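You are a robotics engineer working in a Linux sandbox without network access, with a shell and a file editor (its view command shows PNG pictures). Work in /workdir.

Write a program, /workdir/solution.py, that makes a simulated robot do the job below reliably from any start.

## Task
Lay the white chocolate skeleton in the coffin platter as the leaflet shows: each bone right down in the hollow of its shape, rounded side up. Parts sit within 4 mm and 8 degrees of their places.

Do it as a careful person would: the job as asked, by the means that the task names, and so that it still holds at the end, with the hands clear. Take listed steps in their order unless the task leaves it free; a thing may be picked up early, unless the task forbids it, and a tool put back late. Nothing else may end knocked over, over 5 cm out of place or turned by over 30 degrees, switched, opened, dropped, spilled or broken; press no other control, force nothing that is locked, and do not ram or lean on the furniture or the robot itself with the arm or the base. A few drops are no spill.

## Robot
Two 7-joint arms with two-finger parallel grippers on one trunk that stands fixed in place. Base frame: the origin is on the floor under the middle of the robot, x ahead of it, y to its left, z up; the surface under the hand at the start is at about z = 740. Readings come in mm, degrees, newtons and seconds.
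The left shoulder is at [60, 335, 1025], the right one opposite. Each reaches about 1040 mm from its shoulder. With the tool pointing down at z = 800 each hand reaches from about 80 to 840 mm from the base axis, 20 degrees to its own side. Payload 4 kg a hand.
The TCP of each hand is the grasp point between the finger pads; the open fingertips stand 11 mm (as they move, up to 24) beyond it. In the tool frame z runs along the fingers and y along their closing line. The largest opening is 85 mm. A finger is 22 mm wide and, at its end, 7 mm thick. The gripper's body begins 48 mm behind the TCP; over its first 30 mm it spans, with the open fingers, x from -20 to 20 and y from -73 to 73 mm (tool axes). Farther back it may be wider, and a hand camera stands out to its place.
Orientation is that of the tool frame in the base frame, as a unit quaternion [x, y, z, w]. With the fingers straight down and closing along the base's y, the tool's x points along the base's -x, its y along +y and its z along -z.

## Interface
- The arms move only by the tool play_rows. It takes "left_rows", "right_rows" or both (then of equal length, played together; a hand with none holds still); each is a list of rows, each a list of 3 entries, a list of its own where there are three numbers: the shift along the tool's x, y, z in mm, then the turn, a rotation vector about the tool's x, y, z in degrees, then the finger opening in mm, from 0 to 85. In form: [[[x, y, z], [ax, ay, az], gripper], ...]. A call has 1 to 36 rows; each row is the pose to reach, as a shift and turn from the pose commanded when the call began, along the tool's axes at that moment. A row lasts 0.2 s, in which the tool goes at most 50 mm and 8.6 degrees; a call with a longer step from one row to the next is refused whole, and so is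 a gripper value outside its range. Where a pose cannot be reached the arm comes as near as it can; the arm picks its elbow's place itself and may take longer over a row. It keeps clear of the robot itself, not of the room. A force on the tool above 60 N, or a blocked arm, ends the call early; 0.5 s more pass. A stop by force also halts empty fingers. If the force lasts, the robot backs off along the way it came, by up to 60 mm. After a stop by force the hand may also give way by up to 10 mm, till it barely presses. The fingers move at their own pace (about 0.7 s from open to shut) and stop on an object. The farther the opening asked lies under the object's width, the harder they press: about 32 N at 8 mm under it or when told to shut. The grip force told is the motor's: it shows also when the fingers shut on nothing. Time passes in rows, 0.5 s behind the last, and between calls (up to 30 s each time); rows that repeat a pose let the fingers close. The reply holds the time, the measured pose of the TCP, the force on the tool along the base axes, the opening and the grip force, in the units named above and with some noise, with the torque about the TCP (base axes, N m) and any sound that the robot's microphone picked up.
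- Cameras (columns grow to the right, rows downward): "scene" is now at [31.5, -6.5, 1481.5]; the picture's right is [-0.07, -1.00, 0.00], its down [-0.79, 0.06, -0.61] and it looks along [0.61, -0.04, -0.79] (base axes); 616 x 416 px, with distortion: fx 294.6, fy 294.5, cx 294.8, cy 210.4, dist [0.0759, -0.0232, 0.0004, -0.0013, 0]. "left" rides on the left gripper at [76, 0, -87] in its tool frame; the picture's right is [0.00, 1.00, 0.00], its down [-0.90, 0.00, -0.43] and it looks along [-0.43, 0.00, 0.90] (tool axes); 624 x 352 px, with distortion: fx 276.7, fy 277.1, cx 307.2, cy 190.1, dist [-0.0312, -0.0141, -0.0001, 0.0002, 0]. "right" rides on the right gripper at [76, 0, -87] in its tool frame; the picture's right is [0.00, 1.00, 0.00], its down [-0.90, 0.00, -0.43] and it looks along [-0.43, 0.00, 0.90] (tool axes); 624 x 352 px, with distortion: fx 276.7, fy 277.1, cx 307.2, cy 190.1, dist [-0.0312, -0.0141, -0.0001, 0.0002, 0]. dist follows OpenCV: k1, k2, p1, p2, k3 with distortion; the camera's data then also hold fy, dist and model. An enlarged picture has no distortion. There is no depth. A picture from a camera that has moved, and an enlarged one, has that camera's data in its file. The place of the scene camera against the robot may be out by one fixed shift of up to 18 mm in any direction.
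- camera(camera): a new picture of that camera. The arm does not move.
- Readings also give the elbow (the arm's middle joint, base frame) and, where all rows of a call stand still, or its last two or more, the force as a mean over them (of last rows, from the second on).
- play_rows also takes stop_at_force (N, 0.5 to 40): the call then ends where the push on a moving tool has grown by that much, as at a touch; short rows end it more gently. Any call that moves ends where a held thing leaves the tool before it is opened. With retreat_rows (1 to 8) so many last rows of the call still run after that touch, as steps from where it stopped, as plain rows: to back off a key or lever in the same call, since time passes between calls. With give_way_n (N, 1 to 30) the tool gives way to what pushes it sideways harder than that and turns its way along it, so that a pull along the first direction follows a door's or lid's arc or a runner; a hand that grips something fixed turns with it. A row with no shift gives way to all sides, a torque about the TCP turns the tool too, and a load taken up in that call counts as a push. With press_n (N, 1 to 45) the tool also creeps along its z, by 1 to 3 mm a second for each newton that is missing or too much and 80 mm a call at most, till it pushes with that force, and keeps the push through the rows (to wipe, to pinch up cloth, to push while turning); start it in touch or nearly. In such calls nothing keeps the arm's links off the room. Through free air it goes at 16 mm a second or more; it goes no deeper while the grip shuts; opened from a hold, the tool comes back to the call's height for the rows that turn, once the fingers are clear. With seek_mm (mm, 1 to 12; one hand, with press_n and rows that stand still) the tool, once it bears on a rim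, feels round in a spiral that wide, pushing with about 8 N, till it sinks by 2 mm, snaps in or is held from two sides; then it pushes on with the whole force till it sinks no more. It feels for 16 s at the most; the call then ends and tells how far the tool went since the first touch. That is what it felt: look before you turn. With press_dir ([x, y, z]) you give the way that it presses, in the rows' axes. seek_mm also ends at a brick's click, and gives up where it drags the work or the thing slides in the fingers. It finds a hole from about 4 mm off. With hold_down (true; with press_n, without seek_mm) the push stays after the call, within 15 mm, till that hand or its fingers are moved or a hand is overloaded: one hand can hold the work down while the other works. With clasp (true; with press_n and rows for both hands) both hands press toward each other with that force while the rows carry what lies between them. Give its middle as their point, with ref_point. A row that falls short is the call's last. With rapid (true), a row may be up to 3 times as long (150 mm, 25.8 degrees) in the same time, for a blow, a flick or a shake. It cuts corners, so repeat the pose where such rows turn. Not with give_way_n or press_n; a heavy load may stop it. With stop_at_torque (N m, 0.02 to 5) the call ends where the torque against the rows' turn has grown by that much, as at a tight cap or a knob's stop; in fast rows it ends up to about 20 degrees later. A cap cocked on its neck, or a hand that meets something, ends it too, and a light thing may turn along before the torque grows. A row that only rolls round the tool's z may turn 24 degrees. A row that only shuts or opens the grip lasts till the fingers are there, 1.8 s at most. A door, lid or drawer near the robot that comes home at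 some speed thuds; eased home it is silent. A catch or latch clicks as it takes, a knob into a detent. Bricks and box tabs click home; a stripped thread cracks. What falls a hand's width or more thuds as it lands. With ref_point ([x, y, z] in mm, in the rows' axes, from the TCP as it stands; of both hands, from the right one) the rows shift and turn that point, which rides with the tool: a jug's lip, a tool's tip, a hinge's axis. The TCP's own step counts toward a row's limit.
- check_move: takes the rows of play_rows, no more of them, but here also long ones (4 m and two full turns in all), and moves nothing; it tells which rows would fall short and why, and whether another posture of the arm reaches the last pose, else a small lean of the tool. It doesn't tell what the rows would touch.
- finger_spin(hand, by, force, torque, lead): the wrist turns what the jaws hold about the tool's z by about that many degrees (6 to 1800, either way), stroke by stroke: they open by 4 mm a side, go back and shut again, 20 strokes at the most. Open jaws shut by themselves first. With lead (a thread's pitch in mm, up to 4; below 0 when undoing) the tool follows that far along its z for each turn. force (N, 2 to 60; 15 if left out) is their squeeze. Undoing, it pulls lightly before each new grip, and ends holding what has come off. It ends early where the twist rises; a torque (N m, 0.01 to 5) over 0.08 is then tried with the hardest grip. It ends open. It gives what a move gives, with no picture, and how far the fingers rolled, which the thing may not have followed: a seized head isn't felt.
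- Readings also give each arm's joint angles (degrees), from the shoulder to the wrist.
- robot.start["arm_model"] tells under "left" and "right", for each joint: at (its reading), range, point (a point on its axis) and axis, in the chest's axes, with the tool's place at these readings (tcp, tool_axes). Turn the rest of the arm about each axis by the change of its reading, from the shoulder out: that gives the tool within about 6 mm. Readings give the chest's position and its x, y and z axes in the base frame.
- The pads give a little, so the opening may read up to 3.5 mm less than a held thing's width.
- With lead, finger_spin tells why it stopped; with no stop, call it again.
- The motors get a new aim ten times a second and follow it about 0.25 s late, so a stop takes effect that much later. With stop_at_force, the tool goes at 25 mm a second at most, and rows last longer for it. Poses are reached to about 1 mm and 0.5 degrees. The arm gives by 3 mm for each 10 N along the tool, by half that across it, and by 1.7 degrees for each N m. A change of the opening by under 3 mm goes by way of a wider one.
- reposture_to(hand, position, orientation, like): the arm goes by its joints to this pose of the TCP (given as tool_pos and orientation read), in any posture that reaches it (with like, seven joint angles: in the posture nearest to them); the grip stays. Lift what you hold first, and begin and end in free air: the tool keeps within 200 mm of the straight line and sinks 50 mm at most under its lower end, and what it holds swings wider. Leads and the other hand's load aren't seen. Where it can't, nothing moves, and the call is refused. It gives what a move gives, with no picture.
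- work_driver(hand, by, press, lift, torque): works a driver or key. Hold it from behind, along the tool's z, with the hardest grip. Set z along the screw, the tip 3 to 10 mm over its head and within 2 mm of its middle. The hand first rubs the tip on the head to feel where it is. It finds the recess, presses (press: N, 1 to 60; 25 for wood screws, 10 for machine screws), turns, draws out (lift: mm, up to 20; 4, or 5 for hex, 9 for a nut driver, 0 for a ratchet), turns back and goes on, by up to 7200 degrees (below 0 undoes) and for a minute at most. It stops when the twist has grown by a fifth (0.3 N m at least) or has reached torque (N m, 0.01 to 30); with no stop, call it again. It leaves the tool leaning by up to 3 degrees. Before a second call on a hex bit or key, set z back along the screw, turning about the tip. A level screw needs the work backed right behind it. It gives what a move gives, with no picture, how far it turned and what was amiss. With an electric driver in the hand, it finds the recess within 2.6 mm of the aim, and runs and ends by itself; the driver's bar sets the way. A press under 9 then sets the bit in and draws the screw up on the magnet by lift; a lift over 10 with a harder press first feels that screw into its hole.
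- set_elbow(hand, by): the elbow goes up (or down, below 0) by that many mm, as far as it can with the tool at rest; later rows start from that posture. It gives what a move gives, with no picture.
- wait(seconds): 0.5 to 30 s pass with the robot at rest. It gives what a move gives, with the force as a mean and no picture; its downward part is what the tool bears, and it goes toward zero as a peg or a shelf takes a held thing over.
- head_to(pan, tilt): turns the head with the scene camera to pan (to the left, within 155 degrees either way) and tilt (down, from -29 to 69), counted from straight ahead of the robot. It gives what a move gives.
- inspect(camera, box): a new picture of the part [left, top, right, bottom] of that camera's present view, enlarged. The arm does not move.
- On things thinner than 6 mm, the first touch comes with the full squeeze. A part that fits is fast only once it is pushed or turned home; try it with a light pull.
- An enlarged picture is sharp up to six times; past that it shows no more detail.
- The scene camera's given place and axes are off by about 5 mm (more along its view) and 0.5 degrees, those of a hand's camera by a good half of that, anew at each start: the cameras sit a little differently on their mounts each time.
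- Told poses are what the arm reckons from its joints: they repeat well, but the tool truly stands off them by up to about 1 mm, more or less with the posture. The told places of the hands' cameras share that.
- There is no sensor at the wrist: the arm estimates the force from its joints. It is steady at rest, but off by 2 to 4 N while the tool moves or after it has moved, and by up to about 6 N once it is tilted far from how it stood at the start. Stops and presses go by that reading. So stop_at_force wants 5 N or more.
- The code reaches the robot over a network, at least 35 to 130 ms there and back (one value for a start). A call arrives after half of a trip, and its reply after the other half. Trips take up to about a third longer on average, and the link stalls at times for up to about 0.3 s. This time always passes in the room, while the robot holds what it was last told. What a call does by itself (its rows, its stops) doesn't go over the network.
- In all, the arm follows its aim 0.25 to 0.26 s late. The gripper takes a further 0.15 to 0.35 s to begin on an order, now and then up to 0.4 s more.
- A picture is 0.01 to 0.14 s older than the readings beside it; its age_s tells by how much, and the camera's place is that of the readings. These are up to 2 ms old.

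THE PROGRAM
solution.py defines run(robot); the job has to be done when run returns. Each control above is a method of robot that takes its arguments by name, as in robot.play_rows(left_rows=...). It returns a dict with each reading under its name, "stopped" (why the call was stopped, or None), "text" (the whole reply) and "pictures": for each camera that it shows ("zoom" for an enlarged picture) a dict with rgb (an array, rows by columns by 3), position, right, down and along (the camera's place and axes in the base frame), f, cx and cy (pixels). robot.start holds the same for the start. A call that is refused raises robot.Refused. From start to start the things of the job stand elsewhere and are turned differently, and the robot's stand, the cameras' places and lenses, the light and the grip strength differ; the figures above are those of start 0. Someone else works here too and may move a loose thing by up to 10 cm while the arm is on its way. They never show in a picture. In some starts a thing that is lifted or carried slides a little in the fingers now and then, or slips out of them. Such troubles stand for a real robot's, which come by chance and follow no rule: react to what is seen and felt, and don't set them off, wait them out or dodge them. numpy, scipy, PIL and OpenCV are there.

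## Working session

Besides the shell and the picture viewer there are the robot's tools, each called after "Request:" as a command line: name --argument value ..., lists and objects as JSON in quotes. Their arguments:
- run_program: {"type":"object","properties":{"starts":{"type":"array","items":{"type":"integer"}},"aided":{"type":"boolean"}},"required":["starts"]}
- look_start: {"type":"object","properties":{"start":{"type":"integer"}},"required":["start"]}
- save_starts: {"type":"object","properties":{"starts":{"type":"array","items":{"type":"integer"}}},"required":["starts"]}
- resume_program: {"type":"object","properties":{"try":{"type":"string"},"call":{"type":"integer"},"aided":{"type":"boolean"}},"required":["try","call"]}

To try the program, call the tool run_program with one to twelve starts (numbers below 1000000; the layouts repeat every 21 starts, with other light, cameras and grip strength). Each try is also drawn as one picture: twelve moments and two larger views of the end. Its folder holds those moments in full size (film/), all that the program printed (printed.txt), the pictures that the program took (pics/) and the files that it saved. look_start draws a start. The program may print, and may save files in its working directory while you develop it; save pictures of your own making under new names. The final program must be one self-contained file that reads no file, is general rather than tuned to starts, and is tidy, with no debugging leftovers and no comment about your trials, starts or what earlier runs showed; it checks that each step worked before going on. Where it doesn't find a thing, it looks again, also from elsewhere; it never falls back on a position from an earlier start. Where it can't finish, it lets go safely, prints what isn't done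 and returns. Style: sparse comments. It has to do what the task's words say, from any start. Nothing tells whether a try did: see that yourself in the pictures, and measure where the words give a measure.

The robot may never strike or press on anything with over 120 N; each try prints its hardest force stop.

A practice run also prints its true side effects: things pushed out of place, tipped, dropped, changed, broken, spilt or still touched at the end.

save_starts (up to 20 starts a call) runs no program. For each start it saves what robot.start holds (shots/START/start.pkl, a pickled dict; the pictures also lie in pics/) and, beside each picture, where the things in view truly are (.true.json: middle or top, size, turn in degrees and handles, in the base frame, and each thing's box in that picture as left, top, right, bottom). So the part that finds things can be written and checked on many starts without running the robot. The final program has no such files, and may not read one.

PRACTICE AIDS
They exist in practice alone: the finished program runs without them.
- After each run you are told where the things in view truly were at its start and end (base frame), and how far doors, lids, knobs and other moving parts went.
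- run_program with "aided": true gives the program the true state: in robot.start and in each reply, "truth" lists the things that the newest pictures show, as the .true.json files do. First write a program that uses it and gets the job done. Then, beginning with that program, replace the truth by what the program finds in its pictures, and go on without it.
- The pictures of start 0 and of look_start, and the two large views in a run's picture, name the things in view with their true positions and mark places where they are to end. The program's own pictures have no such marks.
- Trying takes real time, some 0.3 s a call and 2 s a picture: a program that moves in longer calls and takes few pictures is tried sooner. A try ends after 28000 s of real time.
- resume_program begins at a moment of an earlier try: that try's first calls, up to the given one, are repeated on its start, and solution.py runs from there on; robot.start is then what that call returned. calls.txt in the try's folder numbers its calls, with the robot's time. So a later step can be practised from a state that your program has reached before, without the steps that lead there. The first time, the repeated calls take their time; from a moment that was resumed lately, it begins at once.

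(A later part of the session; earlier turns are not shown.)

```bash
cd /workdir; cat src/i_job.py; cat devlog.py
```

```text
# ---------------------------------------------------------------- the job

HOVER = 22.0
SQUEEZE = 5.0  # how far under a bone's width the fingers are told to go


class Job:
    def __init__(self, robot):
        self.scene = Scene(robot)
        self.plan = None
        self.lost = None  # where a bone last left the fingers unasked

    def work(self):
        scene = self.scene
        scene.begin()
        tries = dict.fromkeys(HOLLOWS, 0)
        surveyed = checked = False
        for _ in range(90):
            waiting = [hollow for hollow in scene.empty_hollows() if tries[hollow] < 12]
            if checked and not waiting:
                break
            try:
                if not surveyed:
                    self.back_off()
                    scene.survey()
                    surveyed = True
                checked = False
                if scene.held:
                    self.replan()
                    self.deliver()
                elif waiting:
                    tries[waiting[0]] += 1
                    self.advance(waiting[0].shape, tries[waiting[0]])
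                else:
                    self.check_all()
                    checked = True
            except Trouble as trouble:
                note("TROUBLE", trouble)  # DEV
                print(f"Looking again: {trouble}")
                surveyed = False

    def nearest_arm(self, point):
        return min(self.scene.arms, key=lambda arm: abs(np.linalg.norm((point - arm.shoulder)[:2]) - 480))

    def hollows_for(self, shape):
        return [hollow for hollow in self.scene.empty_hollows() if hollow.shape is shape]

    def plan_for(self, bone, arms, hollows):
        scene = self.scene
        plan = plan_next(arms, scene.arms, scene.ground(bone), scene.board, scene.platter, bone, hollows)
        note("plan", bone.shape.name, *((plan.arm.side, "width", plan.grip.width, "gap", plan.gap, "cost", plan.cost, "hold", apply(plan.hold, plan.grip.middle), "pick", *yaw_and_lean(plan.pick), "place", plan.place[:3, 3], *yaw_and_lean(plan.place), bool(plan.goal.hollow)) if plan else ()))  # DEV
        return plan

    def advance(self, shape, attempt):
        """Brings a bone of this shape one move nearer to its hollow."""
        scene = self.scene
        if self.lost is not None and len(scene.bones) < len(HOLLOWS):
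            self.search([other for other in SHAPES if scene.surplus(other) < 0])
        self.lost = None
        for bone in scene.loose():
            if scene.over_platter(bone.place) and len(bone.failed) < 4:
                if self.move(bone, self.hollows_for(shape) if bone.shape is shape else []):
                    return
        loose = [bone for bone in scene.loose() if bone.shape is shape]
        if not loose:
            if not self.search([shape], thorough=scene.fresh):
                raise Trouble(f"no {shape.name} was found")
            return
        bone = min(loose, key=lambda bone: (len(bone.failed) // 2, not bone.examined))
        if not self.move(bone, self.hollows_for(shape)):
            others = [other for other in scene.loose() if other is not bone and apart(other.frame, bone.frame)[0] < 75]
            if not others or not self.move(others[attempt % len(others)], []):
                raise Trouble(f"no way to take the {shape.name}")

    def move(self, bone, hollows):
        """Looks at a bone with the hand that is to take it, and moves it. False if there is no way to take it."""
        scene, shape = self.scene, bone.shape
        if bone.examined:
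            plan = self.plan_for(bone, scene.arms, hollows)
        else:
            upright = Bone(shape, pose(turn(bearing(bone.frame[:3, 0]) * Z), (*bone.frame[:2, 3], scene.board[2, 3] + HALF)))
            plan = plan_move(scene.arms, scene.ground(bone), upright, seats(scene.platter, hollows))
        for _ in range(2):
            point = bone.place
            arm = plan.arm if plan else self.nearest_arm(point)
            bone = scene.examine(arm, point, yaw_and_lean(plan.pick if plan else arm.tool)[0])
            if not bone:
                raise Trouble(f"the {shape.name} is not where it was")
            if bone.shape is not shape or bone.hollow:
                return True
            plan = self.plan_for(bone, [arm], hollows) or self.plan_for(bone, scene.arms, hollows)
            if not plan:
                return False
            if plan.arm is arm:
                break
        self.plan = plan
        self.take(bone)
        self.deliver()
        return True

    def take(self, bone):
        scene, plan, arm = self.scene, self.plan, self.plan.arm
        bone.failed.append(plan.pick)
        arm.opening = min(85.0, plan.grip.width + 2 * plan.gap)
        scene.go(arm, shifted(plan.pick, HOVER * way_up(plan.pick)))
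        view = arm.look(ball(bone.place, bone.shape.radius + 12))
        fit = align(bone.shape, bone.frame, [view], stiffness((1, 1, 0.05), (0.2, 0.2, 1.5)))
        keep_fit("pregrasp", fit, [view], step=difference(fit.frame, bone.frame))  # DEV
        if fit.share < 0.45 or apart(fit.frame, bone.frame)[0] > 3:
            raise Trouble(f"the {bone.shape.name} has moved")
        pick = shifted(plan.pick, 0.5 * (fit.frame[:3, 3] - bone.place))
        short = arm.lower(pick)
        if short:
            arm.rise(1)
            plan.hold = inverse(pose(pick[:3, :3], arm.tool[:3, 3])) @ pick @ plan.hold
        if short > 3:
            raise Trouble("a finger met something")
        arm.grip(plan.grip.width - SQUEEZE)
        if not arm.holds() or arm.read("opening") > plan.grip.width + 2:
            arm.grip(plan.grip.width + 2 * plan.gap)
            raise Trouble(f"the fingers did not close well on the {bone.shape.name}")
        scene.held, arm.load = bone, apply(plan.hold, bone.shape.corners[::3])
        if arm.rise(HOVER) or not arm.holds():
            raise Trouble(f"the {bone.shape.name} did not come up")
        bone.failed = []

    def replan(self, into_hollow=True):
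        """Chooses anew where the held bone goes."""
        scene, plan, bone = self.scene, self.plan, self.scene.held
        ground = scene.ground()
        hollows = self.hollows_for(bone.shape) if into_hollow and plan.goal.hollow else []
        if plan_release(plan, ground, bone.shape, seats(scene.platter, hollows)):
            return
        planned = plan.place @ plan.hold
        attitudes = [(levelled(planned)[0][:3, :3], 0), (planned[:3, :3], 15), (levelled(plan.pick @ plan.hold)[0][:3, :3], 40)]
        for extra, spot in itertools.product((0, 3, 8), free_spots(scene.arms, ground, scene.board)):
            if plan_release(plan, ground, bone.shape, rests(bone.shape, attitudes, spot + extra * Z)):
                return
        raise Trouble(f"no place to set the {bone.shape.name} down")

    def look_at_hold(self):
        """Measures how the bone sits in the fingers; returns the picture."""
        plan, arm, bone = self.plan, self.plan.arm, self.scene.held
        view = arm.look(ball(plan.goal.frame[:3, 3] + 8 * Z, 62))
        frame = view.tool @ plan.hold
        prior = stiffness((1.5, 1, 0.15), (0.3, 1.0, 1.5), view.tool[:3, :3])
        fit = align(bone.shape, frame, [view], prior)
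        keep_fit("held", fit, [view], step=difference(inverse(view.tool) @ fit.frame, plan.hold))  # DEV
        free = stiffness((4, 0.5, 4), (0.5, 12, 2), view.tool[:3, :3])
        starts = [view.tool @ nudged(plan.hold, np.array([x, 0, z, 0, pitch, 0.0]))
                  for x, z, pitch in itertools.product((0, -4, 4), (0, 4), (0, -12, 12))]
        slid = best_of([align(bone.shape, start, [view], free, (2, 1, 0.5, 0.3)) for start in starts])
        keep_fit("slid", slid, [view], step=difference(inverse(view.tool) @ slid.frame, plan.hold))  # DEV
        if slid.score > fit.score + 8 + 0.1 * fit.count:
            fit = slid
        if fit.share > 0.55:
            plan.hold = inverse(view.tool) @ fit.frame
        bone.frame = view.tool @ plan.hold
        return view

    def deliver(self):
        scene, plan, arm, bone = self.scene, self.plan, self.plan.arm, self.scene.held
        for attempt in range(7):
            scene.go(arm, shifted(plan.place, HOVER * Z))
            view = self.look_at_hold()
            goal, seen = plan.goal, scene.platter
            if goal.hollow:
                fit = align(PLATTER, scene.platter, [view], ON_LEVEL, (2, 1, 0.5, 0.3), covers=scene.covers())
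                keep_fit("hover", fit, [view], step=apply(fit.frame, goal.hollow.seat[:3, 3]) - apply(scene.platter, goal.hollow.seat[:3, 3]))  # DEV
                if fit.share < 0.5:
                    raise Trouble("the platter has moved")
                seen = fit.frame
            before = plan.place
            if not plan_release(plan, scene.ground(), bone.shape, [goal]):
                self.replan()
                continue
            if apart(before, plan.place)[1] > 6:
                continue
            place = shifted(seen @ inverse(scene.platter) @ plan.place, -0.7 * Z)
            arm.play(arm.path(arm.tool, shifted(place, 14 * Z), 6))
            short = arm.lower(place)
            if not arm.holds():
                raise Trouble(f"the {bone.shape.name} slipped out of the fingers")
            if short < (2 if goal.hollow else 5):
                return self.release()
            arm.rise(HOVER - short)
            if not goal.hollow:
                raise Trouble("something lies in the way")
            self.replan(attempt < 2)
        raise Trouble(f"the {bone.shape.name} could not be set down")

    def release(self):
        scene, plan, arm, bone = self.scene, self.plan, self.plan.arm, self.scene.held
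        gap = next((gap for gap in (6, 3.5) if room(scene.ground(), plan.place, plan.grip, gap) > -1), RELEASE_GAP)
        arm.grip(plan.grip.width + 2 * gap)
        scene.held, arm.load = None, arm.load[:0]
        bone.frame, bone.hollow = shifted(levelled(plan.goal.frame)[0], -0.7 * Z), plan.goal.hollow
        arm.rise(HOVER)
        if bone.hollow:
            scene.check_seats(arm, bone.place, 30)

    def back_off(self):
        """Takes the hands up off whatever they are near, and notes whether a bone has been lost."""
        scene = self.scene
        for arm in scene.arms:
            if len(arm.load):
                arm.grip(arm.opening)
                if not arm.holds():
                    self.lost, scene.held.examined = apply(arm.tool, TIP), False
                    scene.held, arm.load = None, arm.load[:0]
            if arm.tool[2, 3] < scene.ground().top + 30:
                arm.rise(HOVER)

    def places_to_search(self, shapes, thorough):
        scene = self.scene

        def doubtful(surplus):
            for _ in HOLLOWS:
                yield next((bone.place for bone in scene.loose()
                            if not bone.examined and scene.surplus(bone.shape) >= surplus), None)

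        def combed(areas):
            for area in areas:
                with contextlib.suppress(Trouble):
                    yield scene.comb(self.nearest_arm(area), area, shapes)

        yield from doubtful(1)
        yield from scene.leads
        platter = apply(scene.platter, np.array([(x, 0, 14) for x in (-120, 0, 120)]))
        if self.lost is not None:
            yield from combed([np.r_[self.lost[:2], scene.ground().heights(self.lost[None])[0] + HALF], *platter])
        if thorough:
            areas = apply(scene.board, np.array([(x, y, 6) for x in range(-455, 456, 130) for y in range(-195, 196, 130)]))
            hidden = scene.platter if scene.leaflet is None else scene.leaflet
            areas = sorted(areas, key=lambda area: np.linalg.norm((area - hidden[:3, 3]) * (2, 1, 0)))
            yield from itertools.chain(combed(areas[:4]), combed(platter), doubtful(-1), combed(areas[4:]))

    def search(self, shapes, thorough=False):
        """Looks closely wherever a missing bone might be; tells whether one has turned up."""
        scene = self.scene
        before = sum(scene.surplus(shape) for shape in shapes)
        for point in self.places_to_search(shapes, thorough):
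            if point is not None:
                arm = self.nearest_arm(point)
                with contextlib.suppress(Trouble):
                    scene.examine(arm, point, yaw_and_lean(arm.tool)[0])
                if sum(scene.surplus(shape) for shape in shapes) > before:
                    return True
        return False

    def check_all(self):
        for x in (-115, -20, 85, 140):
            point = apply(self.scene.platter, x * X)
            self.scene.check_seats(self.nearest_arm(point), point, 65)

    def finish(self):
        """Sets down anything still held, takes the hands clear and tells what is not done."""
        scene = self.scene
        if scene.platter is not None:
            for arm in scene.arms:
                try:
                    if len(arm.load):
                        arm.lower(shifted(arm.tool, (scene.table - apply(arm.tool, arm.load)[:, 2].min()) * Z))
                        arm.grip(self.plan.grip.width + 2 * RELEASE_GAP)
                        arm.load = arm.load[:0]
                    scene.park(arm)
                except Trouble as trouble:
                    print(f"The {arm.side} arm could not be parked: {trouble}")
        missing = [hollow.shape.name for hollow in scene.empty_hollows()]
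        print(f"Not laid in the platter: {', '.join(missing)}." if missing else "The skeleton is laid in the platter.")


def run(robot):
    job = Job(robot)
    try:
        job.work()
    except (Trouble, robot.Refused) as trouble:
        print(f"Stopped: {trouble}")
    job.finish()


import pickle as _pickle
import time as _time
import traceback as _traceback
np.set_printoptions(precision=2, suppress=True, linewidth=250)
_log = {"file": None, "views": [], "t0": _time.time(), "on": False, "truth": [], "calls": 0}


def note(*a):
    if _log["on"]:
        _log["file"] = _log["file"] or open("dbg.txt", "w")
        print(f"{_time.time() - _log['t0']:.0f} c{_log['calls']}", *[round(float(x), 2) if isinstance(x, (float, np.floating)) else x for x in a], file=_log["file"], flush=True)


def keep(view):
    view.number = len(_log["views"])
    _log["views"].append(view.number)
    if _log["on"]:
        data = {k: v for k, v in vars(view).items() if k not in ("log", "rgb")}
        data["png"], data["truth"], data["call"] = cv2.imencode(".png", view.rgb)[1], _log["truth"], _log["calls"]
        with open("views.pkl", "ab") as f:
            _pickle.dump(("view", data), f)


def keep_fit(tag, fit, views, **more):
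    name = getattr(fit.model, "name", {id(PLATTER): "platter", id(BOARD): "board", id(LEAFLET): "leaflet"}.get(id(fit.model)))
    rivals = [g for g in getattr(fit, "rivals", []) if g.model is not fit.model or min(apart(fit.frame, g.frame @ t)[1] for t in g.model.twins) > 40]
    true = ()
    if _log["truth"] and hasattr(fit.model, "name"):
        t = min((t for t in _log["truth"] if "centre" in t), key=lambda t: np.linalg.norm(t["centre"] - fit.frame[:3, 3]) + 99 * ("choc" not in t["name"]))
        true = ("| TRUE", "ok" if t["name"].endswith(name) else "WRONG " + t["name"], (fit.frame[:3, 3] - t["centre"]).round(1), t["yaw"], t["tilt"])
    note("FIT", tag, [v.number for v in views], name, fit.frame[:3, 3].round(1), "yaw", round(bearing(fit.frame[:3, 0]), 1), "tilt", round(angle(fit.frame[:3, 2], Z), 1),
         f"score {fit.score:.0f}/{fit.count}", "share", fit.share, *(("2nd", round(best_of(rivals).score)) if rivals else ()), *[x for kv in more.items() for x in kv], *true)
    if _log["on"]:
        with open("views.pkl", "ab") as f:
            _pickle.dump(("fit", dict(tag=tag, name=name, frame=fit.frame, views=[v.number for v in views], share=fit.share, more=more)), f)


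class _Spy:
    def __init__(self, robot):
        self._robot, self.start, self.Refused = robot, robot.start, robot.Refused

    def __getattr__(self, name):
        def call(**kw):
            try:
                reply = getattr(self._robot, name)(**kw)
            except self.Refused as why:
                note("REFUSED", name, why)
                raise
            _log["calls"] += 1
            if name == "check_move" and "fall short" in reply["text"]: note("REFUSED check", reply["text"][:200])
            if reply.get("pictures"):
                _log["truth"] = reply.get("truth") or []
            return reply
        return call


_run = run


def run(robot):
    try:
        _run(_Spy(robot))
    except Exception:
        note(_traceback.format_exc())
        print(_traceback.format_exc()[-700:])
    note("END")
```

```bash
cd /workdir; grep -n -E "^c(239[0-9]|240[0-9]|241[0-9]) " runs/014_start39/dbg.txt | cut -c1-330 | head -50; head -5 runs/014_start39/dbg.txt | cut -c1-200
```

```text
3 c1 left play 18 [329.9 520.  999.8] [-0.3  -0.6  -0.8  -0.29 -0.14 -0.13] [-36.6   6.3  -1.1 109.   -0.2  64.7  75.7] [-0.5  0.8 -1.1] 85.2 0.0 4.2 None []
5 c2 right play 18 [ 329.9 -520.   999.8] [-0.3   0.   -0.3   0.36  0.01 -0.23] [-70.    9.3 -39.2 107.8   6.1  65.3  68.4] [ 1.6  0.6 -1.2] 85.2 0.0 8.4 None []
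7 c3 board contrast 0.53
8 c4 FIT calibrate [1] platter [ 611.7 -136.5  770.9] yaw -173.4 tilt 0.4 score 982/1309 share 0.99
11 c6 left play 16 [522.93 -16.65 889.72] [ 0.27 -0.75 -0.72  0.13  0.13  0.16] [ 19.7  35.9 -25.3  95.1  25.5  33.9  82.8] [ 0.8 -0.3 -0.4] 85.2 0.1 13.4 None []
```

```bash
cd /workdir; grep -E " c(238[0-9]|239[0-9]|240[0-9]|241[0-2]) " runs/014_start39/dbg.txt | cut -c1-300 | head -60
```

```text
3753 c2380 left play 19 [329.2  520.55 999.52] [-0.4   0.45 -0.12 -0.04 -0.11  0.01] [-20.3   6.   17.2 109.5  -2.1  64.8  78.3] [ 0.7 -0.6  0.1] 24.0 0.2 3466.8 None []
3756 c2382 right play 21 [ 565.61 -485.39  851.66] [ 0.89  0.59 -0.26 -0.28  0.09  0.24] [  2.1  37.3  28.8  97.9 -25.6  40.7 -75. ] [ 1.2  0.8 -1. ] 66.0 0.1 3471.8 None []
3757 c2385 right play 4 [ 631.74 -579.87  868.7 ] [ 0.16  0.17  0.6   0.07 -0.23  0.28] [ -9.3  46.2  28.1  75.3 -26.2  54.4 -71.7] [ 2.4  2.  -0.6] 66.0 0.0 3473.5 None []
3759 c2388 right play 4 [ 745.99 -564.48  886.37] [ 0.51  0.28  0.33  0.07 -0.23  0.28] [-10.   60.   28.9  41.2 -26.4  72.8 -84.4] [ 1.7  0.3 -2. ] 66.0 0.1 3475.4 None []
3764 c2389 FIT recognise [716, 715, 714] foot [ 658.6 -571.6  748.1] yaw 156.0 tilt 179.8 score 277/340 share 0.9 2nd 125 | TRUE ok [0.6 1.4 0.1] 157.0 180
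3764 c2389 FIT examine [716, 715, 714] foot [ 658.6 -571.6  748.1] yaw 156.0 tilt 180.0 score 277/340 share 0.89 vote 4.47 | TRUE ok [0.6 1.4 0.1] 157.0 180
3764 c2389 plan foot right width 30.0 gap 6 cost 27.54 hold [ 0.    0.   23.19] pick -113.98 [ 31.98 -14.22   0.  ] place [572.49  32.35 775.78] -30.0 [-27.5  -47.63   0.  ] False
3768 c2391 right play 9 [ 652.94 -584.28  789.11] [ 0.06 -0.02 -0.21 -0.01 -0.11 -0.11] [-35.1  67.2  10.1  50.6 -44.   78.5 -58.6] [3.5 1.  1. ] 42.0 0.0 3482.4 None []
3768 c2392 FIT pregrasp [717] foot [ 658.6 -571.8  748. ] yaw 155.9 tilt 179.9 score 112/102 share 1.0 step [-0.11 -0.22  0.01  0.09 -0.   -0.12] | TRUE ok [ 0.6  1.2 -0. ] 157.0 180
3769 c2393 right play 8 [ 652.88 -584.38  767.1 ] [ 0.22 -0.02 -0.1  -0.01 -0.11 -0.11] [-35.2  69.1   9.9  50.6 -44.2  76.9 -57.6] [3.9 0.5 0.9] 42.0 0.0 3484.8 None []
3771 c2394 right play 2 [ 652.88 -584.38  767.1 ] [ 0.32 -0.12  0.1  -0.01 -0.11 -0.11] [-35.2  69.1   9.9  50.6 -44.2  76.9 -57.6] [3.9 0.5 1.3] 29.6 27.5 3486.2 None []
3772 c2395 right play 4 [ 652.92 -584.39  789.12] [ 0.38 -0.51  0.28 -0.01 -0.09 -0.09] [-35.1  67.2  10.   50.5 -43.8  78.5 -58.7] [3.7 0.2 0. ] 29.6 27.3 3487.6 None []
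3777 c2397 right play 25 [572.17  31.8  797.91] [-0.07  0.2  -0.41  0.1   0.09 -0.02] [  58.3   62.3   -1.2   78.9 -112.2  -63.5   44.4] [ 3.2  1.7 -1.5] 29.6 27.8 3493.6 None []
3778 c2398 FIT held [718] foot [588.9  23.1 784.4] yaw -119.8 tilt 90.0 score 69/79 share 0.92 step [ 0.04  0.01 -0.03  0.02  0.21 -0.32] | TRUE ok [-0.1  1.1  0.4] -120.0 90
3778 c2398 FIT slid [718] foot [588.7  23.1 785.2] yaw -119.9 tilt 89.6 score 70/79 share 0.94 step [ 0.57  0.07 -0.69 -0.01  0.52 -0.16] | TRUE ok [-0.3  1.1  1.2] -120.0 90
3780 c2399 right play 2 [572.2   31.8  789.17] [ 0.1   0.4  -0.07 -0.32  0.07  0.12] [  58.4   63.3   -1.1   78.6 -112.   -63.2   43.8] [ 4.5  1.1 -1.1] 29.6 27.2 3494.9 None []
3784 c2400 right play 36 [572.2   31.8  776.99] [ -0.2   -0.8    7.01 111.88 -64.89 -90.4 ] [  64.2   64.     9.6   79.  -119.8  -57.   -30. ] [ 3.4  1.9 -1.7] 29.6 27.4 3498.2 stopped in row 13 (right hand): the force on the tool changed by as much as was asked; the commanded pose now lies on the r
3785 c2401 right play 3 [561.56  32.25 791.92] [ 0.34 -0.25 -0.32  0.15 -0.   -0.47] [  65.    62.9    9.2   79.9 -120.4  -58.1  -30.3] [ 3.7  1.5 -1.4] 29.6 27.7 3499.4 None []
3785 c2401 TROUBLE something lies in the way
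3786 c2402 right play 2 [561.61  32.21 791.87] [ 0.39 -0.21 -0.37  0.13 -0.   -0.4 ] [  65.    62.9    9.2   79.9 -120.3  -58.   -30.3] [ 3.9  1.5 -1.4] 29.6 27.6 3500.4 None []
3787 c2403 right play 4 [544.23  34.33 805.06] [ 0.27 -0.23  0.14  0.11 -0.   -0.34] [  66.5   60.9    8.7   81.8 -120.8  -59.4  -30.8] [ 4.2  1.6 -0.8] 29.6 27.5 3501.9 None []
3796 c2405 right play 36 [ 525.12 -492.89  837.04] [-0.92 -0.31 -1.74  0.19 -0.18 -0.12] [ -35.4   41.   -25.5   93.6 -158.6  -50.2 -138.5] [ 1.6  0.7 -1.2] 29.6 28.4 3510.0 None []
3797 c2406 right play 1 [ 525.12 -492.89  837.04] [-0.82 -0.21 -1.54  0.19 -0.18 -0.01] [ -35.4   41.   -25.5   93.6 -158.6  -50.1 -138.5] [ 1.6  0.8 -1.2] 29.6 27.6 3510.8 None []
3798 c2407 board contrast 0.63
3800 c2408 FIT survey [720] platter [ 614.4 -150.   766. ] yaw -173.1 tilt 0.0 score 344/472 share 0.98
3801 c2409 FIT survey [721] board [ 648.9 -142.3  752. ] yaw -89.8 tilt 0.0 score 357/442 share 0.89
3801 c2409 FIT survey [721] leaflet [ 845.4 -120.8  740. ] yaw 0.4 tilt 60.0 score 194/177 share 1.0
3803 c2410 FIT spot [722] foot [806.1 203.9 753.4] yaw 108.1 tilt 0.5 score 54/110 share 0.76 2nd 52 size 107 tries 1 | TRUE ok [ 7.1  2.9 -6.6] 106.0 0
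3813 c2412 right play 36 [563.55 -53.5  818.15] [ 0.15 -0.1  -0.35  0.09 -0.02 -0.23] [ 30.9  56.1 -33.7  95.2 -94.5 -72.4  -8.1] [ 4.1  0.9 -2.9] 29.6 27.6 3520.9 None []
```

```bash
cd /workdir; cat src/g_plan.py
```

```text
# ---------------------------------------------------------------- choosing a grasp

PITCHES = np.arange(-60, 61, 5)
ROLLS = np.array([0, -0.5, 0.5, -1, 1])  # as parts of the most that is allowed
RELEASE_GAP, FINGER_MARGIN = 2.0, 1.2


class Bone:
    def __init__(self, shape, frame):
        self.shape, self.frame = shape, frame
        self.hollow, self.examined = None, False
        self.failed = []  # tool poses from which it could not be taken

    @property
    def place(self):
        return self.frame[:3, 3]

    def distance(self, point):
        return np.linalg.norm(self.place - point)


class Goal:
    """A pose to let a bone go at: in a hollow, or on the table for a new grasp."""

    def __init__(self, frame, hollow=None, cost=0.0):
        self.frame, self.hollow, self.cost = frame, hollow, cost


class Plan:
    def __init__(self, arm, goal, grip, gap, hold, pick, place, cost):
        self.arm, self.goal, self.grip, self.gap, self.cost = arm, goal, grip, gap, cost
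        self.hold = hold  # the bone in the tool frame
        self.pick, self.place = pick, place  # tool poses


def room(ground, tool, grip, gap, rises=(0,)):
    hand = apply(tool, np.vstack([hand_points(grip.width + 2 * gap), hand_points(grip.width)[:120]]))
    return min(ground.clearance(hand + rise * way_up(tool)) for rise in rises) - FINGER_MARGIN


def easiest(arms, grip, tools, frame, limit):
    """For each arm and grasp, the cost and the bone's pose at the best of the small sideways leans up to a limit."""
    pivot, hinge = apply(frame, grip.middle), unit(np.cross(frame[:3, :3] @ grip.closing, Z))
    frames = np.array([pose(lean, pivot - lean @ pivot) @ frame for lean in (turn(hinge * r * limit) for r in ROLLS)])
    poses = frames[:, None] @ tools
    lean = np.degrees(np.arccos(np.clip(-poses[..., 2, 2], -1, 1)))
    costs = np.where(lean < 58, 0.1 * lean + 0.004 * lean ** 2, np.inf) + 1.4 * limit * np.abs(ROLLS)[:, None]
    costs = np.array([costs + arm.strain(poses) for arm in arms])
    return costs.min(1), frames[costs.argmin(1)]


def landing_lean(shape, grip):
    return min(7, np.degrees(1.2 / (shape.corners @ grip.closing).max()))


def reachable_grasps(arms, bone, goals, rough):
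    """Ways to hold the bone with which an arm reaches both it and a goal, the easiest first."""
    found = []
    for grip, sign in itertools.product(bone.shape.grips, (1, -1)):
        closing, up = sign * grip.closing, bone.frame[2, :3]
        if abs(up @ closing) > 0.7 or not (grip.firm or rough):
            continue
        fingers = [turn(closing * pitch) @ unit(closing * (up @ closing) - up) for pitch in PITCHES]
        tools = np.array([pose(np.column_stack([np.cross(closing, z), closing, z]), grip.middle - fingertip(grip.width) * z)
                          for z in fingers])
        pick_costs, sources = easiest(arms, grip, tools, bone.frame, min(10, np.degrees(5 / grip.width)) * (1 + rough))
        for goal in goals:
            if abs(goal.frame[2, :3] @ closing) < 0.1 and np.isfinite(pick_costs).any():
                goal_costs, ends = easiest(arms, grip, tools, goal.frame, landing_lean(bone.shape, grip))
                totals = grip.cost + 0.5 * grip.skew + goal.cost + pick_costs + goal_costs
                found += [(totals[a, p], arms[a], goal, grip, tools[p], sources[a, p], ends[a, p])
                          for a, p in np.argwhere(np.isfinite(totals))]
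    return sorted(found, key=lambda grasp: grasp[0])


def deepest(ground, tool, grip, aside, gap, depth):
    """How far past the bone's middle the fingertips can go, up to the given depth; None if hardly at all."""
    for _ in range(3):
        spare = room(ground, tool @ pose(position=(aside, 0, depth)), grip, gap)
        if spare >= 0:
            return depth if room(ground, tool @ pose(position=(aside, 0, depth)), grip, gap, (7, 22)) >= 0 else None
        depth -= (spare - 0.05) / tool[2, 2]
        if depth < -5:
            break
    return None


def purchase(grip, hold):
    """Over how many mm of the bone's height the pads hold it; 0 if they would meet another part of it."""
    def under_pads(points, margin):
        q = apply(hold, points)
        return (np.abs(q[:, 0]) < 11 + margin) & (q[:, 2] < fingertip(grip.width) + max(margin, 0))

    return 0 if under_pads(grip.bulges, 1).any() else 11.5 * min(under_pads(face, -1).mean() for face in grip.faces)


def plan_move(arms, ground, bone, goals, rough=False):
    """The best plan that takes the bone to one of the goals with the hand clear of all else, or None."""
    best, entries = None, {}
    for cost, arm, goal, grip, tool, source, end in reachable_grasps(arms, bone, goals, rough):
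        if best and cost + 1 > best.cost:
            break
        cost += 12 * sum(apart(source @ tool, failed)[1] < 30 for failed in bone.failed)
        for aside, gap in itertools.product((0, -3, 3, -6, 6, -8, 8)[:5 + 2 * rough], (6, 3, 1.8)[:2 + rough]):
            total = cost + 0.7 * abs(aside) + 18 / gap - 3
            if best and total > best.cost:
                continue
            key = (source @ tool).tobytes(), aside, gap
            if key not in entries:
                depth = deepest(ground, source @ tool, grip, aside, gap, 5.0)
                entries[key] = depth, 0 if depth is None else purchase(grip, inverse(tool @ pose(position=(aside, 0, depth))))
            depth, held = entries[key]
            if held < 3.2 or best and total + 2 * max(0, 7 - held) > best.cost - 0.3:
                continue
            depth = deepest(ground, end @ tool, grip, aside, RELEASE_GAP, depth)
            if depth is None:
                continue
            grasp = tool @ pose(position=(aside, 0, depth))
            held = purchase(grip, inverse(grasp))
            total += 2 * max(0, 7 - held)
            if held >= 3.2 and (not best or total < best.cost):
                best = Plan(arm, goal, grip, gap, inverse(grasp), source @ grasp, end @ grasp, total)
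    return best


def plan_release(plan, ground, shape, goals):
    """Changes a plan to the best of the goals that can be reached with the bone held as it is, if there is one."""
    options = []
    for goal in goals:
        costs, ends = easiest([plan.arm], plan.grip, inverse(plan.hold)[None], goal.frame, landing_lean(shape, plan.grip))
        place = ends[0, 0] @ inverse(plan.hold)
        if np.isfinite(costs[0, 0]) and room(ground, place, plan.grip, RELEASE_GAP - 0.5) > -FINGER_MARGIN:
            options.append((costs[0, 0] + goal.cost + 0.05 * apart(place, plan.arm.tool)[1], goal, place))
    if options:
        _, plan.goal, plan.place = min(options, key=lambda option: option[0])
    return bool(options)


def seats(platter, hollows):
    return [Goal(shifted(platter @ hollow.seat @ twin, 0.7 * Z), hollow)
            for hollow in hollows for twin in hollow.shape.twins]


def free_spots(arms, ground, board):
    """Level, empty places on or just beside the board that suit the arms, the best first."""
    half = BOARD_OUTLINE.max(0) + 105
    spots = apply(board, lifted(np.array(list(itertools.product(*(np.arange(-h, h + 1, 30) for h in half)))), 0))
    disc = lifted(np.array([p for p in itertools.product(range(-96, 97, 8), repeat=2) if np.hypot(*p) <= 96]), 0)
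    rated = []
    for spot in spots:
        awkward = max(abs(np.linalg.norm((spot - arm.shoulder)[:2]) - 520) for arm in arms)
        if awkward < 200:
            level = ground.heights(spot[None])[0]
            free = np.linalg.norm(disc[ground.heights(spot + disc) != level], axis=1).min(initial=96)
            if free >= 48 and level < board[2, 3] + 1:
                rated.append((0.25 * awkward - free + 30 * (level < board[2, 3] - 1), np.r_[spot[:2], level]))
    chosen = []
    for _, spot in sorted(rated, key=lambda pair: pair[0]):
        if all(np.linalg.norm(spot - other) > 80 for other in chosen):
            chosen.append(spot)
    return chosen[:3]


def resting_turns(bone):
    """Attitudes to set a bone down in, with their costs: first nearer to upright, then as it lies."""
    up = bone.frame[2, :3]
    face = levelled(bone.frame)[0][2, :3].round()
    if face[2] < 0:
        ups = [-X] if bone.shape is SKULL else [X] if bone.shape in (RIBS, PELVIS) else [Y, -Y]
    else:
        ups = [Z]
    better = []
    for new_up in ups:
        axis = np.cross(new_up, up)
        hinge = np.where(np.abs(axis) == np.abs(axis).max(), np.sign(axis), 0)
        for short in (0, 10, 20) if angle(new_up, up) > 20 and not new_up[0] else (0,):
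            better.append((turn(swing(turn(short * hinge) @ new_up, Z)), 0.6 * short))
    return [better] if face[2] > 0 else [better, [(levelled(bone.frame)[0][:3, :3], 0)]]


def rests(shape, attitudes, spot):
    frames = [(pose(turn(yaw * Z) @ attitude), cost) for attitude, cost in attitudes for yaw in range(0, 360, 30)]
    return [Goal(shifted(frame, spot + (1 - shape.lowest(frame)) * Z), cost=cost) for frame, cost in frames]


def plan_next(takers, arms, ground, board, platter, bone, hollows):
    """Straight into a hollow if that can be done well; else to a free spot, turned toward upright."""
    direct = plan_move(takers, ground, bone, seats(platter, hollows)) if bone.frame[2, 2] > 0.7 else None
    if direct and direct.cost < 40:
        return direct
    spots = free_spots(arms, ground, board)
    for attitudes, spot, rough in itertools.product(resting_turns(bone), spots, (False, True)):
        goals = rests(bone.shape, attitudes, spot)
        for _ in range(6):
            plan = plan_move(takers, ground, bone, goals, rough)
            if not plan:
                break
            flat = pose(levelled(plan.goal.frame)[0][:3, :3])
            if flat[2, 2] < 0.7 or not hollows:
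                return plan
            then = plan_move(arms, ground, Bone(bone.shape, shifted(flat, spot + HALF * Z)), seats(platter, hollows))
            if then:
                return direct if direct and direct.cost < then.cost + 15 else plan
            goals = [goal for goal in goals if apart(goal.frame, plan.goal.frame)[1] > 25]
    return direct
```

```bash
cd /workdir; cat src/c_vision.py src/d_search.py
```

```text
# ---------------------------------------------------------------- pictures

class View:
    """An undistorted picture and the pose of its camera."""

    def __init__(self, picture, correction=np.eye(4), tool=None, opening=None):
        axes = np.array([picture["right"], picture["down"], picture["along"]], float).T
        self.told = pose(Rotation.from_matrix(axes).as_matrix(), picture["position"])
        self.frame = self.told @ correction
        self.focal, self.centre = picture["f"], np.array([picture["cx"], picture["cy"]]) - 0.5
        self.tool, self.opening = tool, opening
        self.rgb = np.asarray(picture["rgb"], np.uint8)
        self.size = np.array(self.rgb.shape[1::-1])
        self.log = np.log(cv2.GaussianBlur(self.rgb.astype(np.float32), (0, 0), 0.7) + 15)
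        self.eye = self.frame[:3, 3]

    def project(self, points):
        q = (points - self.eye) @ self.frame[:3, :3]
        return self.centre + self.focal * q[..., :2] / np.maximum(q[..., 2:], 1)

    def on_level(self, pixels, z):
        rays = lifted((pixels - self.centre) / self.focal, 1) @ self.frame[:3, :3].T
        return self.eye + rays * (z - self.eye[2]) / rays[:, 2:]

    def sample(self, pixels):
        return cv2.remap(self.log, pixels.astype(np.float32), None, cv2.INTER_LINEAR, borderMode=cv2.BORDER_REPLICATE)

    def shows(self, points, covers=(), margin=1.5):
        """Which points are in the picture, not behind a finger and not behind one of the convex covers."""
        pixels = self.project(points)
        shown = ((pixels > 3) & (pixels < self.size - 4)).all(-1)
        if self.tool is not None:
            to_tool = inverse(self.tool)
            eye = apply(to_tool, self.eye)
            rays = apply(to_tool, points) - eye + 1e-9
            for low, high in finger_boxes(self.opening):
                a, b = (low - [1, 0.3, 1] - eye) / rays, (high + [1, 0.3, 1] - eye) / rays
                shown &= np.minimum(a, b).max(-1) > np.minimum(np.maximum(a, b).min(-1), 1)
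        for cover in covers:
            hull = cv2.convexHull(self.project(cover).astype(np.float32))[:, 0]
            shown &= outside(hull.astype(float), pixels) > margin
        return shown


def channels(log):
    """Blue, warmth and purpleness of logarithmic colours: they show the bones, the board and the platter."""
    red, green, blue = np.moveaxis(log, -1, 0)
    return blue, red - blue, 0.35 * red + 0.65 * blue - green


def edge_strength(slope, kinds):
    """How much a colour slope, taken outward, looks like each kind of edge."""
    blue, warm, purple = channels(slope)
    light = slope.mean(-1)
    looks = {OUTLINE: np.hypot(np.where(blue < 0, blue, 0.4 * blue), 1.5 * warm),
             MARK: 0.25 * light,
             CREASE: np.maximum(-light, 0.6 * light),
             RIM: 0.6 * np.maximum(light, 0) + 1.5 * np.maximum(purple, 0),
             BORDER: 1.5 * np.maximum(-purple, 0) + np.maximum(warm, 0),
             WOOD: -slope[..., 0],
             PAPER: -blue}
    return np.maximum(np.select([kinds[:, None] == kind for kind in looks], list(looks.values())), 0)


class Traces:
    """The picture along short lines across the edges that a model has at a given pose."""

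    def __init__(self, view, model, frame, reach, covers=(), platter=None):
        points, normals, kinds = model.edges(inverse(view.frame) @ frame)
        world = apply(frame, points)
        keep = view.shows(world, covers)
        if platter is not None:
            local = apply(inverse(platter), world)
            keep &= (local[:, 2] > 0.5) | (outside(PLATTER_OUTLINE, local) > 0)
        self.view, self.points, self.normals, self.kinds = view, points[keep], normals[keep], kinds[keep]
        self.count = len(self.points)
        if not self.count:
            return
        self.pixels = view.project(world[keep])
        self.mm = np.median((world[keep] - view.eye) @ view.frame[:3, 2]) / view.focal
        step = max(0.7, 0.12 / self.mm)
        half = int(max(reach / self.mm, 6) / step)
        self.offsets = np.arange(-half, half + 1) * step
        across = np.arange(-half - 1, half + 2) * step
        lines = self.pixels[:, None] + across[None, :, None] * self.normals[:, None]
        beside = (self.normals[:, ::-1] * [1, -1])[:, None] * max(0.8, 0.35 / self.mm)
        colours = (view.sample(lines - beside) + view.sample(lines) + view.sample(lines + beside)) / 3
        strength = edge_strength((colours[:, 2:] - colours[:, :-2]) / (2 * step), self.kinds)
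        shading = ndimage.grey_opening(strength, size=(1, int(8 / step) | 1))
        power = (strength - 0.8 * shading) ** 2 + 0.004 ** 2
        self.odds = power / power.mean(1, keepdims=True)

    def equations(self, frame, spread):
        """Normal equations for the step that puts the model's edges on the nearest good edges."""
        view = self.view
        world = apply(frame, self.points)
        now = ((view.project(world) - self.pixels) * self.normals).sum(1)
        sigma = max(spread / self.mm, 1.0)
        away = self.offsets - now[:, None]
        bell = np.exp(-0.5 * (away / sigma) ** 2)
        chance = bell * self.odds ** 1.5
        total = chance.sum(1) + 1e-9
        miss = (chance * away).sum(1) / total
        scatter = (chance * away ** 2).sum(1) / total - miss ** 2
        support = total / (bell.sum(1) + 1e-3)
        weight = support / (support + 2) / (scatter + 0.3 * sigma ** 2 + miss ** 2) / 4
        q = (world - view.eye) @ view.frame[:3, :3]
        depth = -(self.normals * q[:, :2]).sum(1) / q[:, 2]
        pull = (np.column_stack([self.normals, depth]) * view.focal / q[:, 2:]) @ view.frame[:3, :3].T
        jacobian = np.hstack([pull, np.radians(np.cross(world - frame[:3, 3], pull))])
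        return (jacobian.T * weight) @ jacobian, jacobian.T @ (weight * miss)

    def evidence(self):
        near = np.exp(-0.5 * (self.offsets / max(0.35 / self.mm, 1.2)) ** 2)
        return np.log(np.clip((self.odds * near).max(1), 0.5, 6) / 2)


class Fit:
    """A model's pose, and how well the pictures bear it out."""

    def __init__(self, model, frame, traces, information):
        self.model, self.frame, self.information = model, frame, information
        evidence = np.concatenate([trace.evidence() for trace in traces if trace.count] + [[]])
        self.count, self.score = len(evidence), evidence.sum()
        self.share = (evidence > 0).mean() if self.count else 0.0


def stiffness(shift, rotation, axes=np.eye(3)):
    """Information matrix of a pose that is known to within these spreads along the given axes."""
    both = np.kron(np.eye(2), axes)
    return both @ np.diag(1 / np.r_[np.ones(3) * shift, np.ones(3) * rotation] ** 2) @ both.T


def align(model, frame, views, prior, spreads=(1.5, 0.7, 0.3), **hidden):
    """Draws a model's edges onto those in the pictures. Each of several cameras may stand a little off its place."""
    anchor, size = frame, 6 + 3 * len(views)
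    slips, firmness = np.zeros((len(views), 3)), 0.1 ** -2 if len(views) > 1 else 1e8

    def trace_all(reach):
        return [Traces(view, model, shifted(frame, slip), reach, **hidden) for view, slip in zip(views, slips)]

    for spread in spreads:
        traces = trace_all(max(3.0, 3 * spread))
        for factor in (1.0, 0.85, 0.7):
            information = firmness * np.eye(size)
            information[:6, :6] = prior
            gradient = np.r_[prior @ difference(anchor, frame), -firmness * slips.ravel()]
            for index, trace in enumerate(traces):
                if trace.count:
                    more, pull = trace.equations(shifted(frame, slips[index]), spread * factor)
                    link = np.eye(6, size)
                    link[:3, 6 + 3 * index:9 + 3 * index] = np.eye(3)
                    information, gradient = information + link.T @ more @ link, gradient + 1.3 * pull @ link
            step = np.linalg.solve(information, gradient)
            frame, slips = nudged(frame, step[:6]), slips + step[6:].reshape(-1, 3)
    return Fit(model, frame, trace_all(3.0), information[:6, :6])


# ---------------------------------------------------------------- recognising a bone

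CELL, WAYS, SPAN, SLIDE = 1.5, 16, 25, 7  # mm to a cell, edge directions, half a template and search range in cells


def way_of(normals, spin=0.0):
    return np.round((np.arctan2(normals[:, 1], normals[:, 0]) + spin) * WAYS / (2 * np.pi)).astype(int) % WAYS


class Patch:
    """Coarse maps of bright-to-dark edges, one for each direction, square on to the line of sight to a point."""

    def __init__(self, view, point, known=()):
        self.distance = np.linalg.norm(point - view.eye)
        axes = view.frame[:3, :3]
        self.frame = pose(turn(swing(axes[:, 2], unit(point - view.eye))) @ axes, view.eye)
        cells = 2 * (SPAN + SLIDE) + 1
        ticks = (np.arange(4 * cells) - (4 * cells - 1) / 2) * CELL / 4
        points = apply(self.frame, np.dstack([*np.meshgrid(ticks, ticks), np.full((4 * cells,) * 2, self.distance)]))
        blue = cv2.GaussianBlur(view.sample(view.project(points))[..., 2], (0, 0), 0.8)
        down, right = np.gradient(-blue, CELL / 4)
        size = np.hypot(right, down) + 1e-6
        strength = size ** 2 / (size ** 2 + 0.09 ** 2)
        shown = view.shows(points[2::4, 2::4])
        maps = []
        for way in np.arange(WAYS) * 2 * np.pi / WAYS:
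            response = strength * np.maximum((right * np.cos(way) + down * np.sin(way)) / size, 0) ** 4
            response = response.reshape(cells, 4, cells, 4).max((1, 3))
            maps.append(np.where(shown, np.maximum(response, 0.7 * ndimage.maximum_filter(response, 3)), 0.3))
        self.maps = np.array(maps, np.float32) - 0.35
        for bone in known:
            if np.linalg.norm(bone.frame[:3, 3] - point) < 90:
                explained = np.zeros(self.maps.shape, bool)
                explained[self.cells(bone.shape, bone.frame, np.zeros((1, 3)))] = True
                self.maps[ndimage.maximum_filter(explained, 3, mode="wrap") & (self.maps > 0)] = 0

    def cells(self, shape, frame, shifts):
        points, normals, kinds = shape.edges(inverse(self.frame) @ frame, 2.4)
        q = apply(inverse(self.frame), apply(frame, points) + shifts[:, None])
        cell = np.round(q[..., :2] / q[..., 2:] * self.distance / CELL).astype(int) + SPAN + SLIDE
        cell = cell.clip(0, self.maps.shape[1] - 1)
        return way_of(normals, np.pi * (kinds == MARK)), cell[..., 1], cell[..., 0]

    def match(self, shape, frame, shifts):
        return self.maps[self.cells(shape, frame, shifts)].sum(1)


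class Templates:
    """A shape's edges as seen from all sides and at all spins."""

    def __init__(self, shape):
        spins = np.linspace(0, 2 * np.pi, int(2.2 * shape.radius), endpoint=False)
        spun = Rotation.from_rotvec(spins[:, None] * Z).as_matrix()
        rotations, columns, side = [], [], 2 * SPAN + 1
        for polar, count in zip((0, 20, 40, 62, 90, 118, 140, 160, 180), (1, 6, 12, 12, 16, 12, 12, 6, 1)):
            for azimuth in np.arange(0, 180 if shape.reversible else 360, 360 / count):
                rotation = turn(Y * (180 - polar)) @ turn(Z * azimuth)
                points, normals, kinds = (column[::2] for column in shape.edges(pose(rotation, 300 * Z)))
                cell = np.round((spun @ rotation @ points.T)[:, :2] / CELL).astype(int) + SPAN
                way = way_of(normals, np.pi * (kinds == MARK) + spins[:, None])
                columns.extend(((way * side + cell[:, 1]) * side + cell[:, 0]).astype(np.int32))
                rotations.extend(spun @ rotation)
        counts = np.array([len(column) for column in columns])
        self.rotations = np.array(rotations)
        self.table = sparse.csr_matrix((np.repeat(counts ** -0.6, counts).astype(np.float32), np.concatenate(columns),
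                                        np.r_[0, np.cumsum(counts)]), (len(counts), WAYS * side * side))


templates_of = functools.cache(Templates)


def guesses(patch, shapes):
    """The best unlike poses of each shape in a patch, as score, shape and pose."""
    side = 2 * SLIDE + 1
    windows = np.lib.stride_tricks.sliding_window_view(patch.maps, (side, side), (1, 2)).reshape(-1, side * side)
    found = []
    for shape in shapes:
        templates = templates_of(shape)
        scores = templates.table @ windows
        best = scores.max(1)
        for rank in range(6):
            index = best.argmax()
            row, column = divmod(scores[index].argmax(), side)
            rotation = templates.rotations[index]
            place = ((column - SLIDE) * CELL, (row - SLIDE) * CELL, patch.distance)
            found.append((best[index] * (1 - 0.04 * rank), shape, patch.frame @ pose(rotation, place)))
            for twin in shape.twins:
                best[(templates.rotations * (rotation @ twin[:3, :3])).sum((1, 2)) > 2.45] = -9
    return found


def levelled(frame):
    """The pose turned so that its most upright axis is vertical, and the angle that this takes."""
    axis = np.abs(frame[2, :3]).argmax()
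    step = swing(frame[:3, axis] * np.sign(frame[2, axis]), Z)
    return nudged(frame, np.r_[0, 0, 0, step]), np.linalg.norm(step)


def best_of(fits):
    return max(fits, key=lambda fit: fit.score)


def resting(shape, frame, eye, ground):
    """The pose moved along the line of sight till the bone lies on what is under it."""
    ray = frame[:3, 3] - eye
    for _ in range(2):
        level = np.median(ground.heights(apply(frame, shape.skin)))
        frame = shifted(frame, ray / ray[2] * (level - shape.lowest(frame)))
    return frame


def buried(fit, ground):
    skin = apply(fit.frame, fit.model.skin)
    return np.mean(ground.heights(skin) > skin[:, 2] + 1) > 0.5


def is_pale(fit, views):
    """Whether most of the pictures show white chocolate where the fit lies."""
    points = apply(fit.frame, fit.model.core) + 5 * Z
    votes = []
    for view in views:
        shown = points[view.shows(points)]
        if len(shown):
            colour = np.median(view.sample(view.project(shown[None]))[0], axis=0)
            votes.append(channels(colour)[2] < 0.08 and colour[1] > np.percentile(view.log[..., 1], 98) - 0.42)
    return 2 * sum(votes) > len(votes)


def first_fits(views, seeds, shapes, ground):
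    """Shapes and poses to start from: the best guesses round the seeds, at the depths that are likely."""
    found = [(*guess, index) for index, seed in enumerate(seeds)
             for guess in guesses(Patch(views[0], seed, ground.bones), shapes)]
    found.sort(key=lambda guess: -guess[0])
    chosen, patches = [], {}
    for _, shape, frame, index in found:
        alike = [apart(frame, other) for model, other in chosen if model is shape]
        if any(shift < 6 and spin < 20 for shift, spin in alike) or len(chosen) >= 14 and (alike or len(views) == 1):
            continue
        chosen.append((shape, frame))
        if len(views) > 1:
            if index not in patches:
                patches[index] = [Patch(view, seeds[index], ground.bones) for view in views[1:]]
            shifts = np.arange(-21, 21.1, 1.5)[:, None] * unit(frame[:3, 3] - views[0].eye)
            frame = shifted(frame, shifts[sum(patch.match(shape, frame, shifts) for patch in patches[index]).argmax()])
            yield shape, resting(shape, levelled(frame)[0], views[0].eye, ground)
        yield shape, frame


def recognise(views, seeds, ground, shapes=SHAPES, hints=(), **hidden):
    """The bone near one of the seeds that the ground does not have yet. A single view leaves its height much as it is."""
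    loose = stiffness((10, 10, 10 if len(views) > 1 else 2), 12)

    def ranked(starts, spreads):
        fits = [align(shape, frame, views, loose, spreads, **hidden) for shape, frame in starts]
        return sorted(fits, key=lambda fit: (buried(fit, ground), -fit.score))

    best, *others = ranked([*hints, *first_fits(views, seeds, shapes, ground)], (1.5, 0.8, 0.4))
    starts = []
    for fit in [best] + [fit for fit in others if fit.model is not best.model and fit.score > 0.4 * best.score][:1]:
        level, lean = levelled(fit.frame)
        for frame, roll, spin in itertools.product([fit.frame, level][:1 + int(3 < lean < 25)], (0, 90, 180, 270),
                                                   (0, 180)[:3 - len(fit.model.twins)]):
            starts.append((fit.model, frame @ pose(turn(X * roll) @ turn(Z * spin))))
    fits = ranked(starts, (1.0, 0.5, 0.3))
    fits = ranked([(fit.model, fit.frame) for fit in (best, fits[0])], (0.5, 0.4, 0.3, 0.25)) + fits
    fits[0].rivals = fits + others  # DEV
    return fits[0]


def squared_up(fit, views, **hidden):
    """The nearest fit with the bone's faces either level or upright."""
    normal = fit.frame[:3, 2]
    lying = abs(normal[2]) > 0.7
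    start = nudged(fit.frame, np.r_[0, 0, 0, swing(normal, unit(normal * (Z if lying else X + Y)))])
    prior = stiffness(10, (0.05 if lying else 12, 0.05, 12), turn(bearing(normal) * Z))
    return align(fit.model, start, views, prior, (1.2, 0.6, 0.3, 0.3), **hidden)


def side_vote(fit, views):
    """Above 0 where the pictures bear out which face is the flat one: it alone meets the walls in a crisp line."""
    outline, normals = boundary(fit.model.outline(-PROFILE[0][1]), 1.0)
    vote = 0.0
    for view in views:
        eye = apply(inverse(fit.frame), view.eye)
        side = np.sign(eye[2])
        points, outward = lifted(outline, side * HALF), lifted(normals, 0)
        rays = unit(eye - points)
        seen = ((rays * outward).sum(1) > 0.2) & (side * rays[:, 2] > 0.35) & view.shows(apply(fit.frame, points))
        if seen.sum() < 10:
            continue
        along = np.cross(outward[seen], Z)
        lines = points[seen, None] + np.arange(-2.5, 2.51, 0.1)[:, None] * unit(np.cross(rays[seen], along))[:, None]
        light = sum(view.sample(view.project(apply(fit.frame, lines + beside * along[:, None]))).mean(-1)
                    for beside in (-0.35, 0, 0.35)) / 3
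        steps = np.abs(light[:, :-6] - light[:, 6:])
        crisp = (steps[:, 7:-7] - np.maximum(steps[:, :-14], steps[:, 14:]))[:, 6:-6].max(1)
        vote += side * (0.14 * np.ptp(light[:, 8:-8], axis=1) - crisp).sum()
    return vote
```

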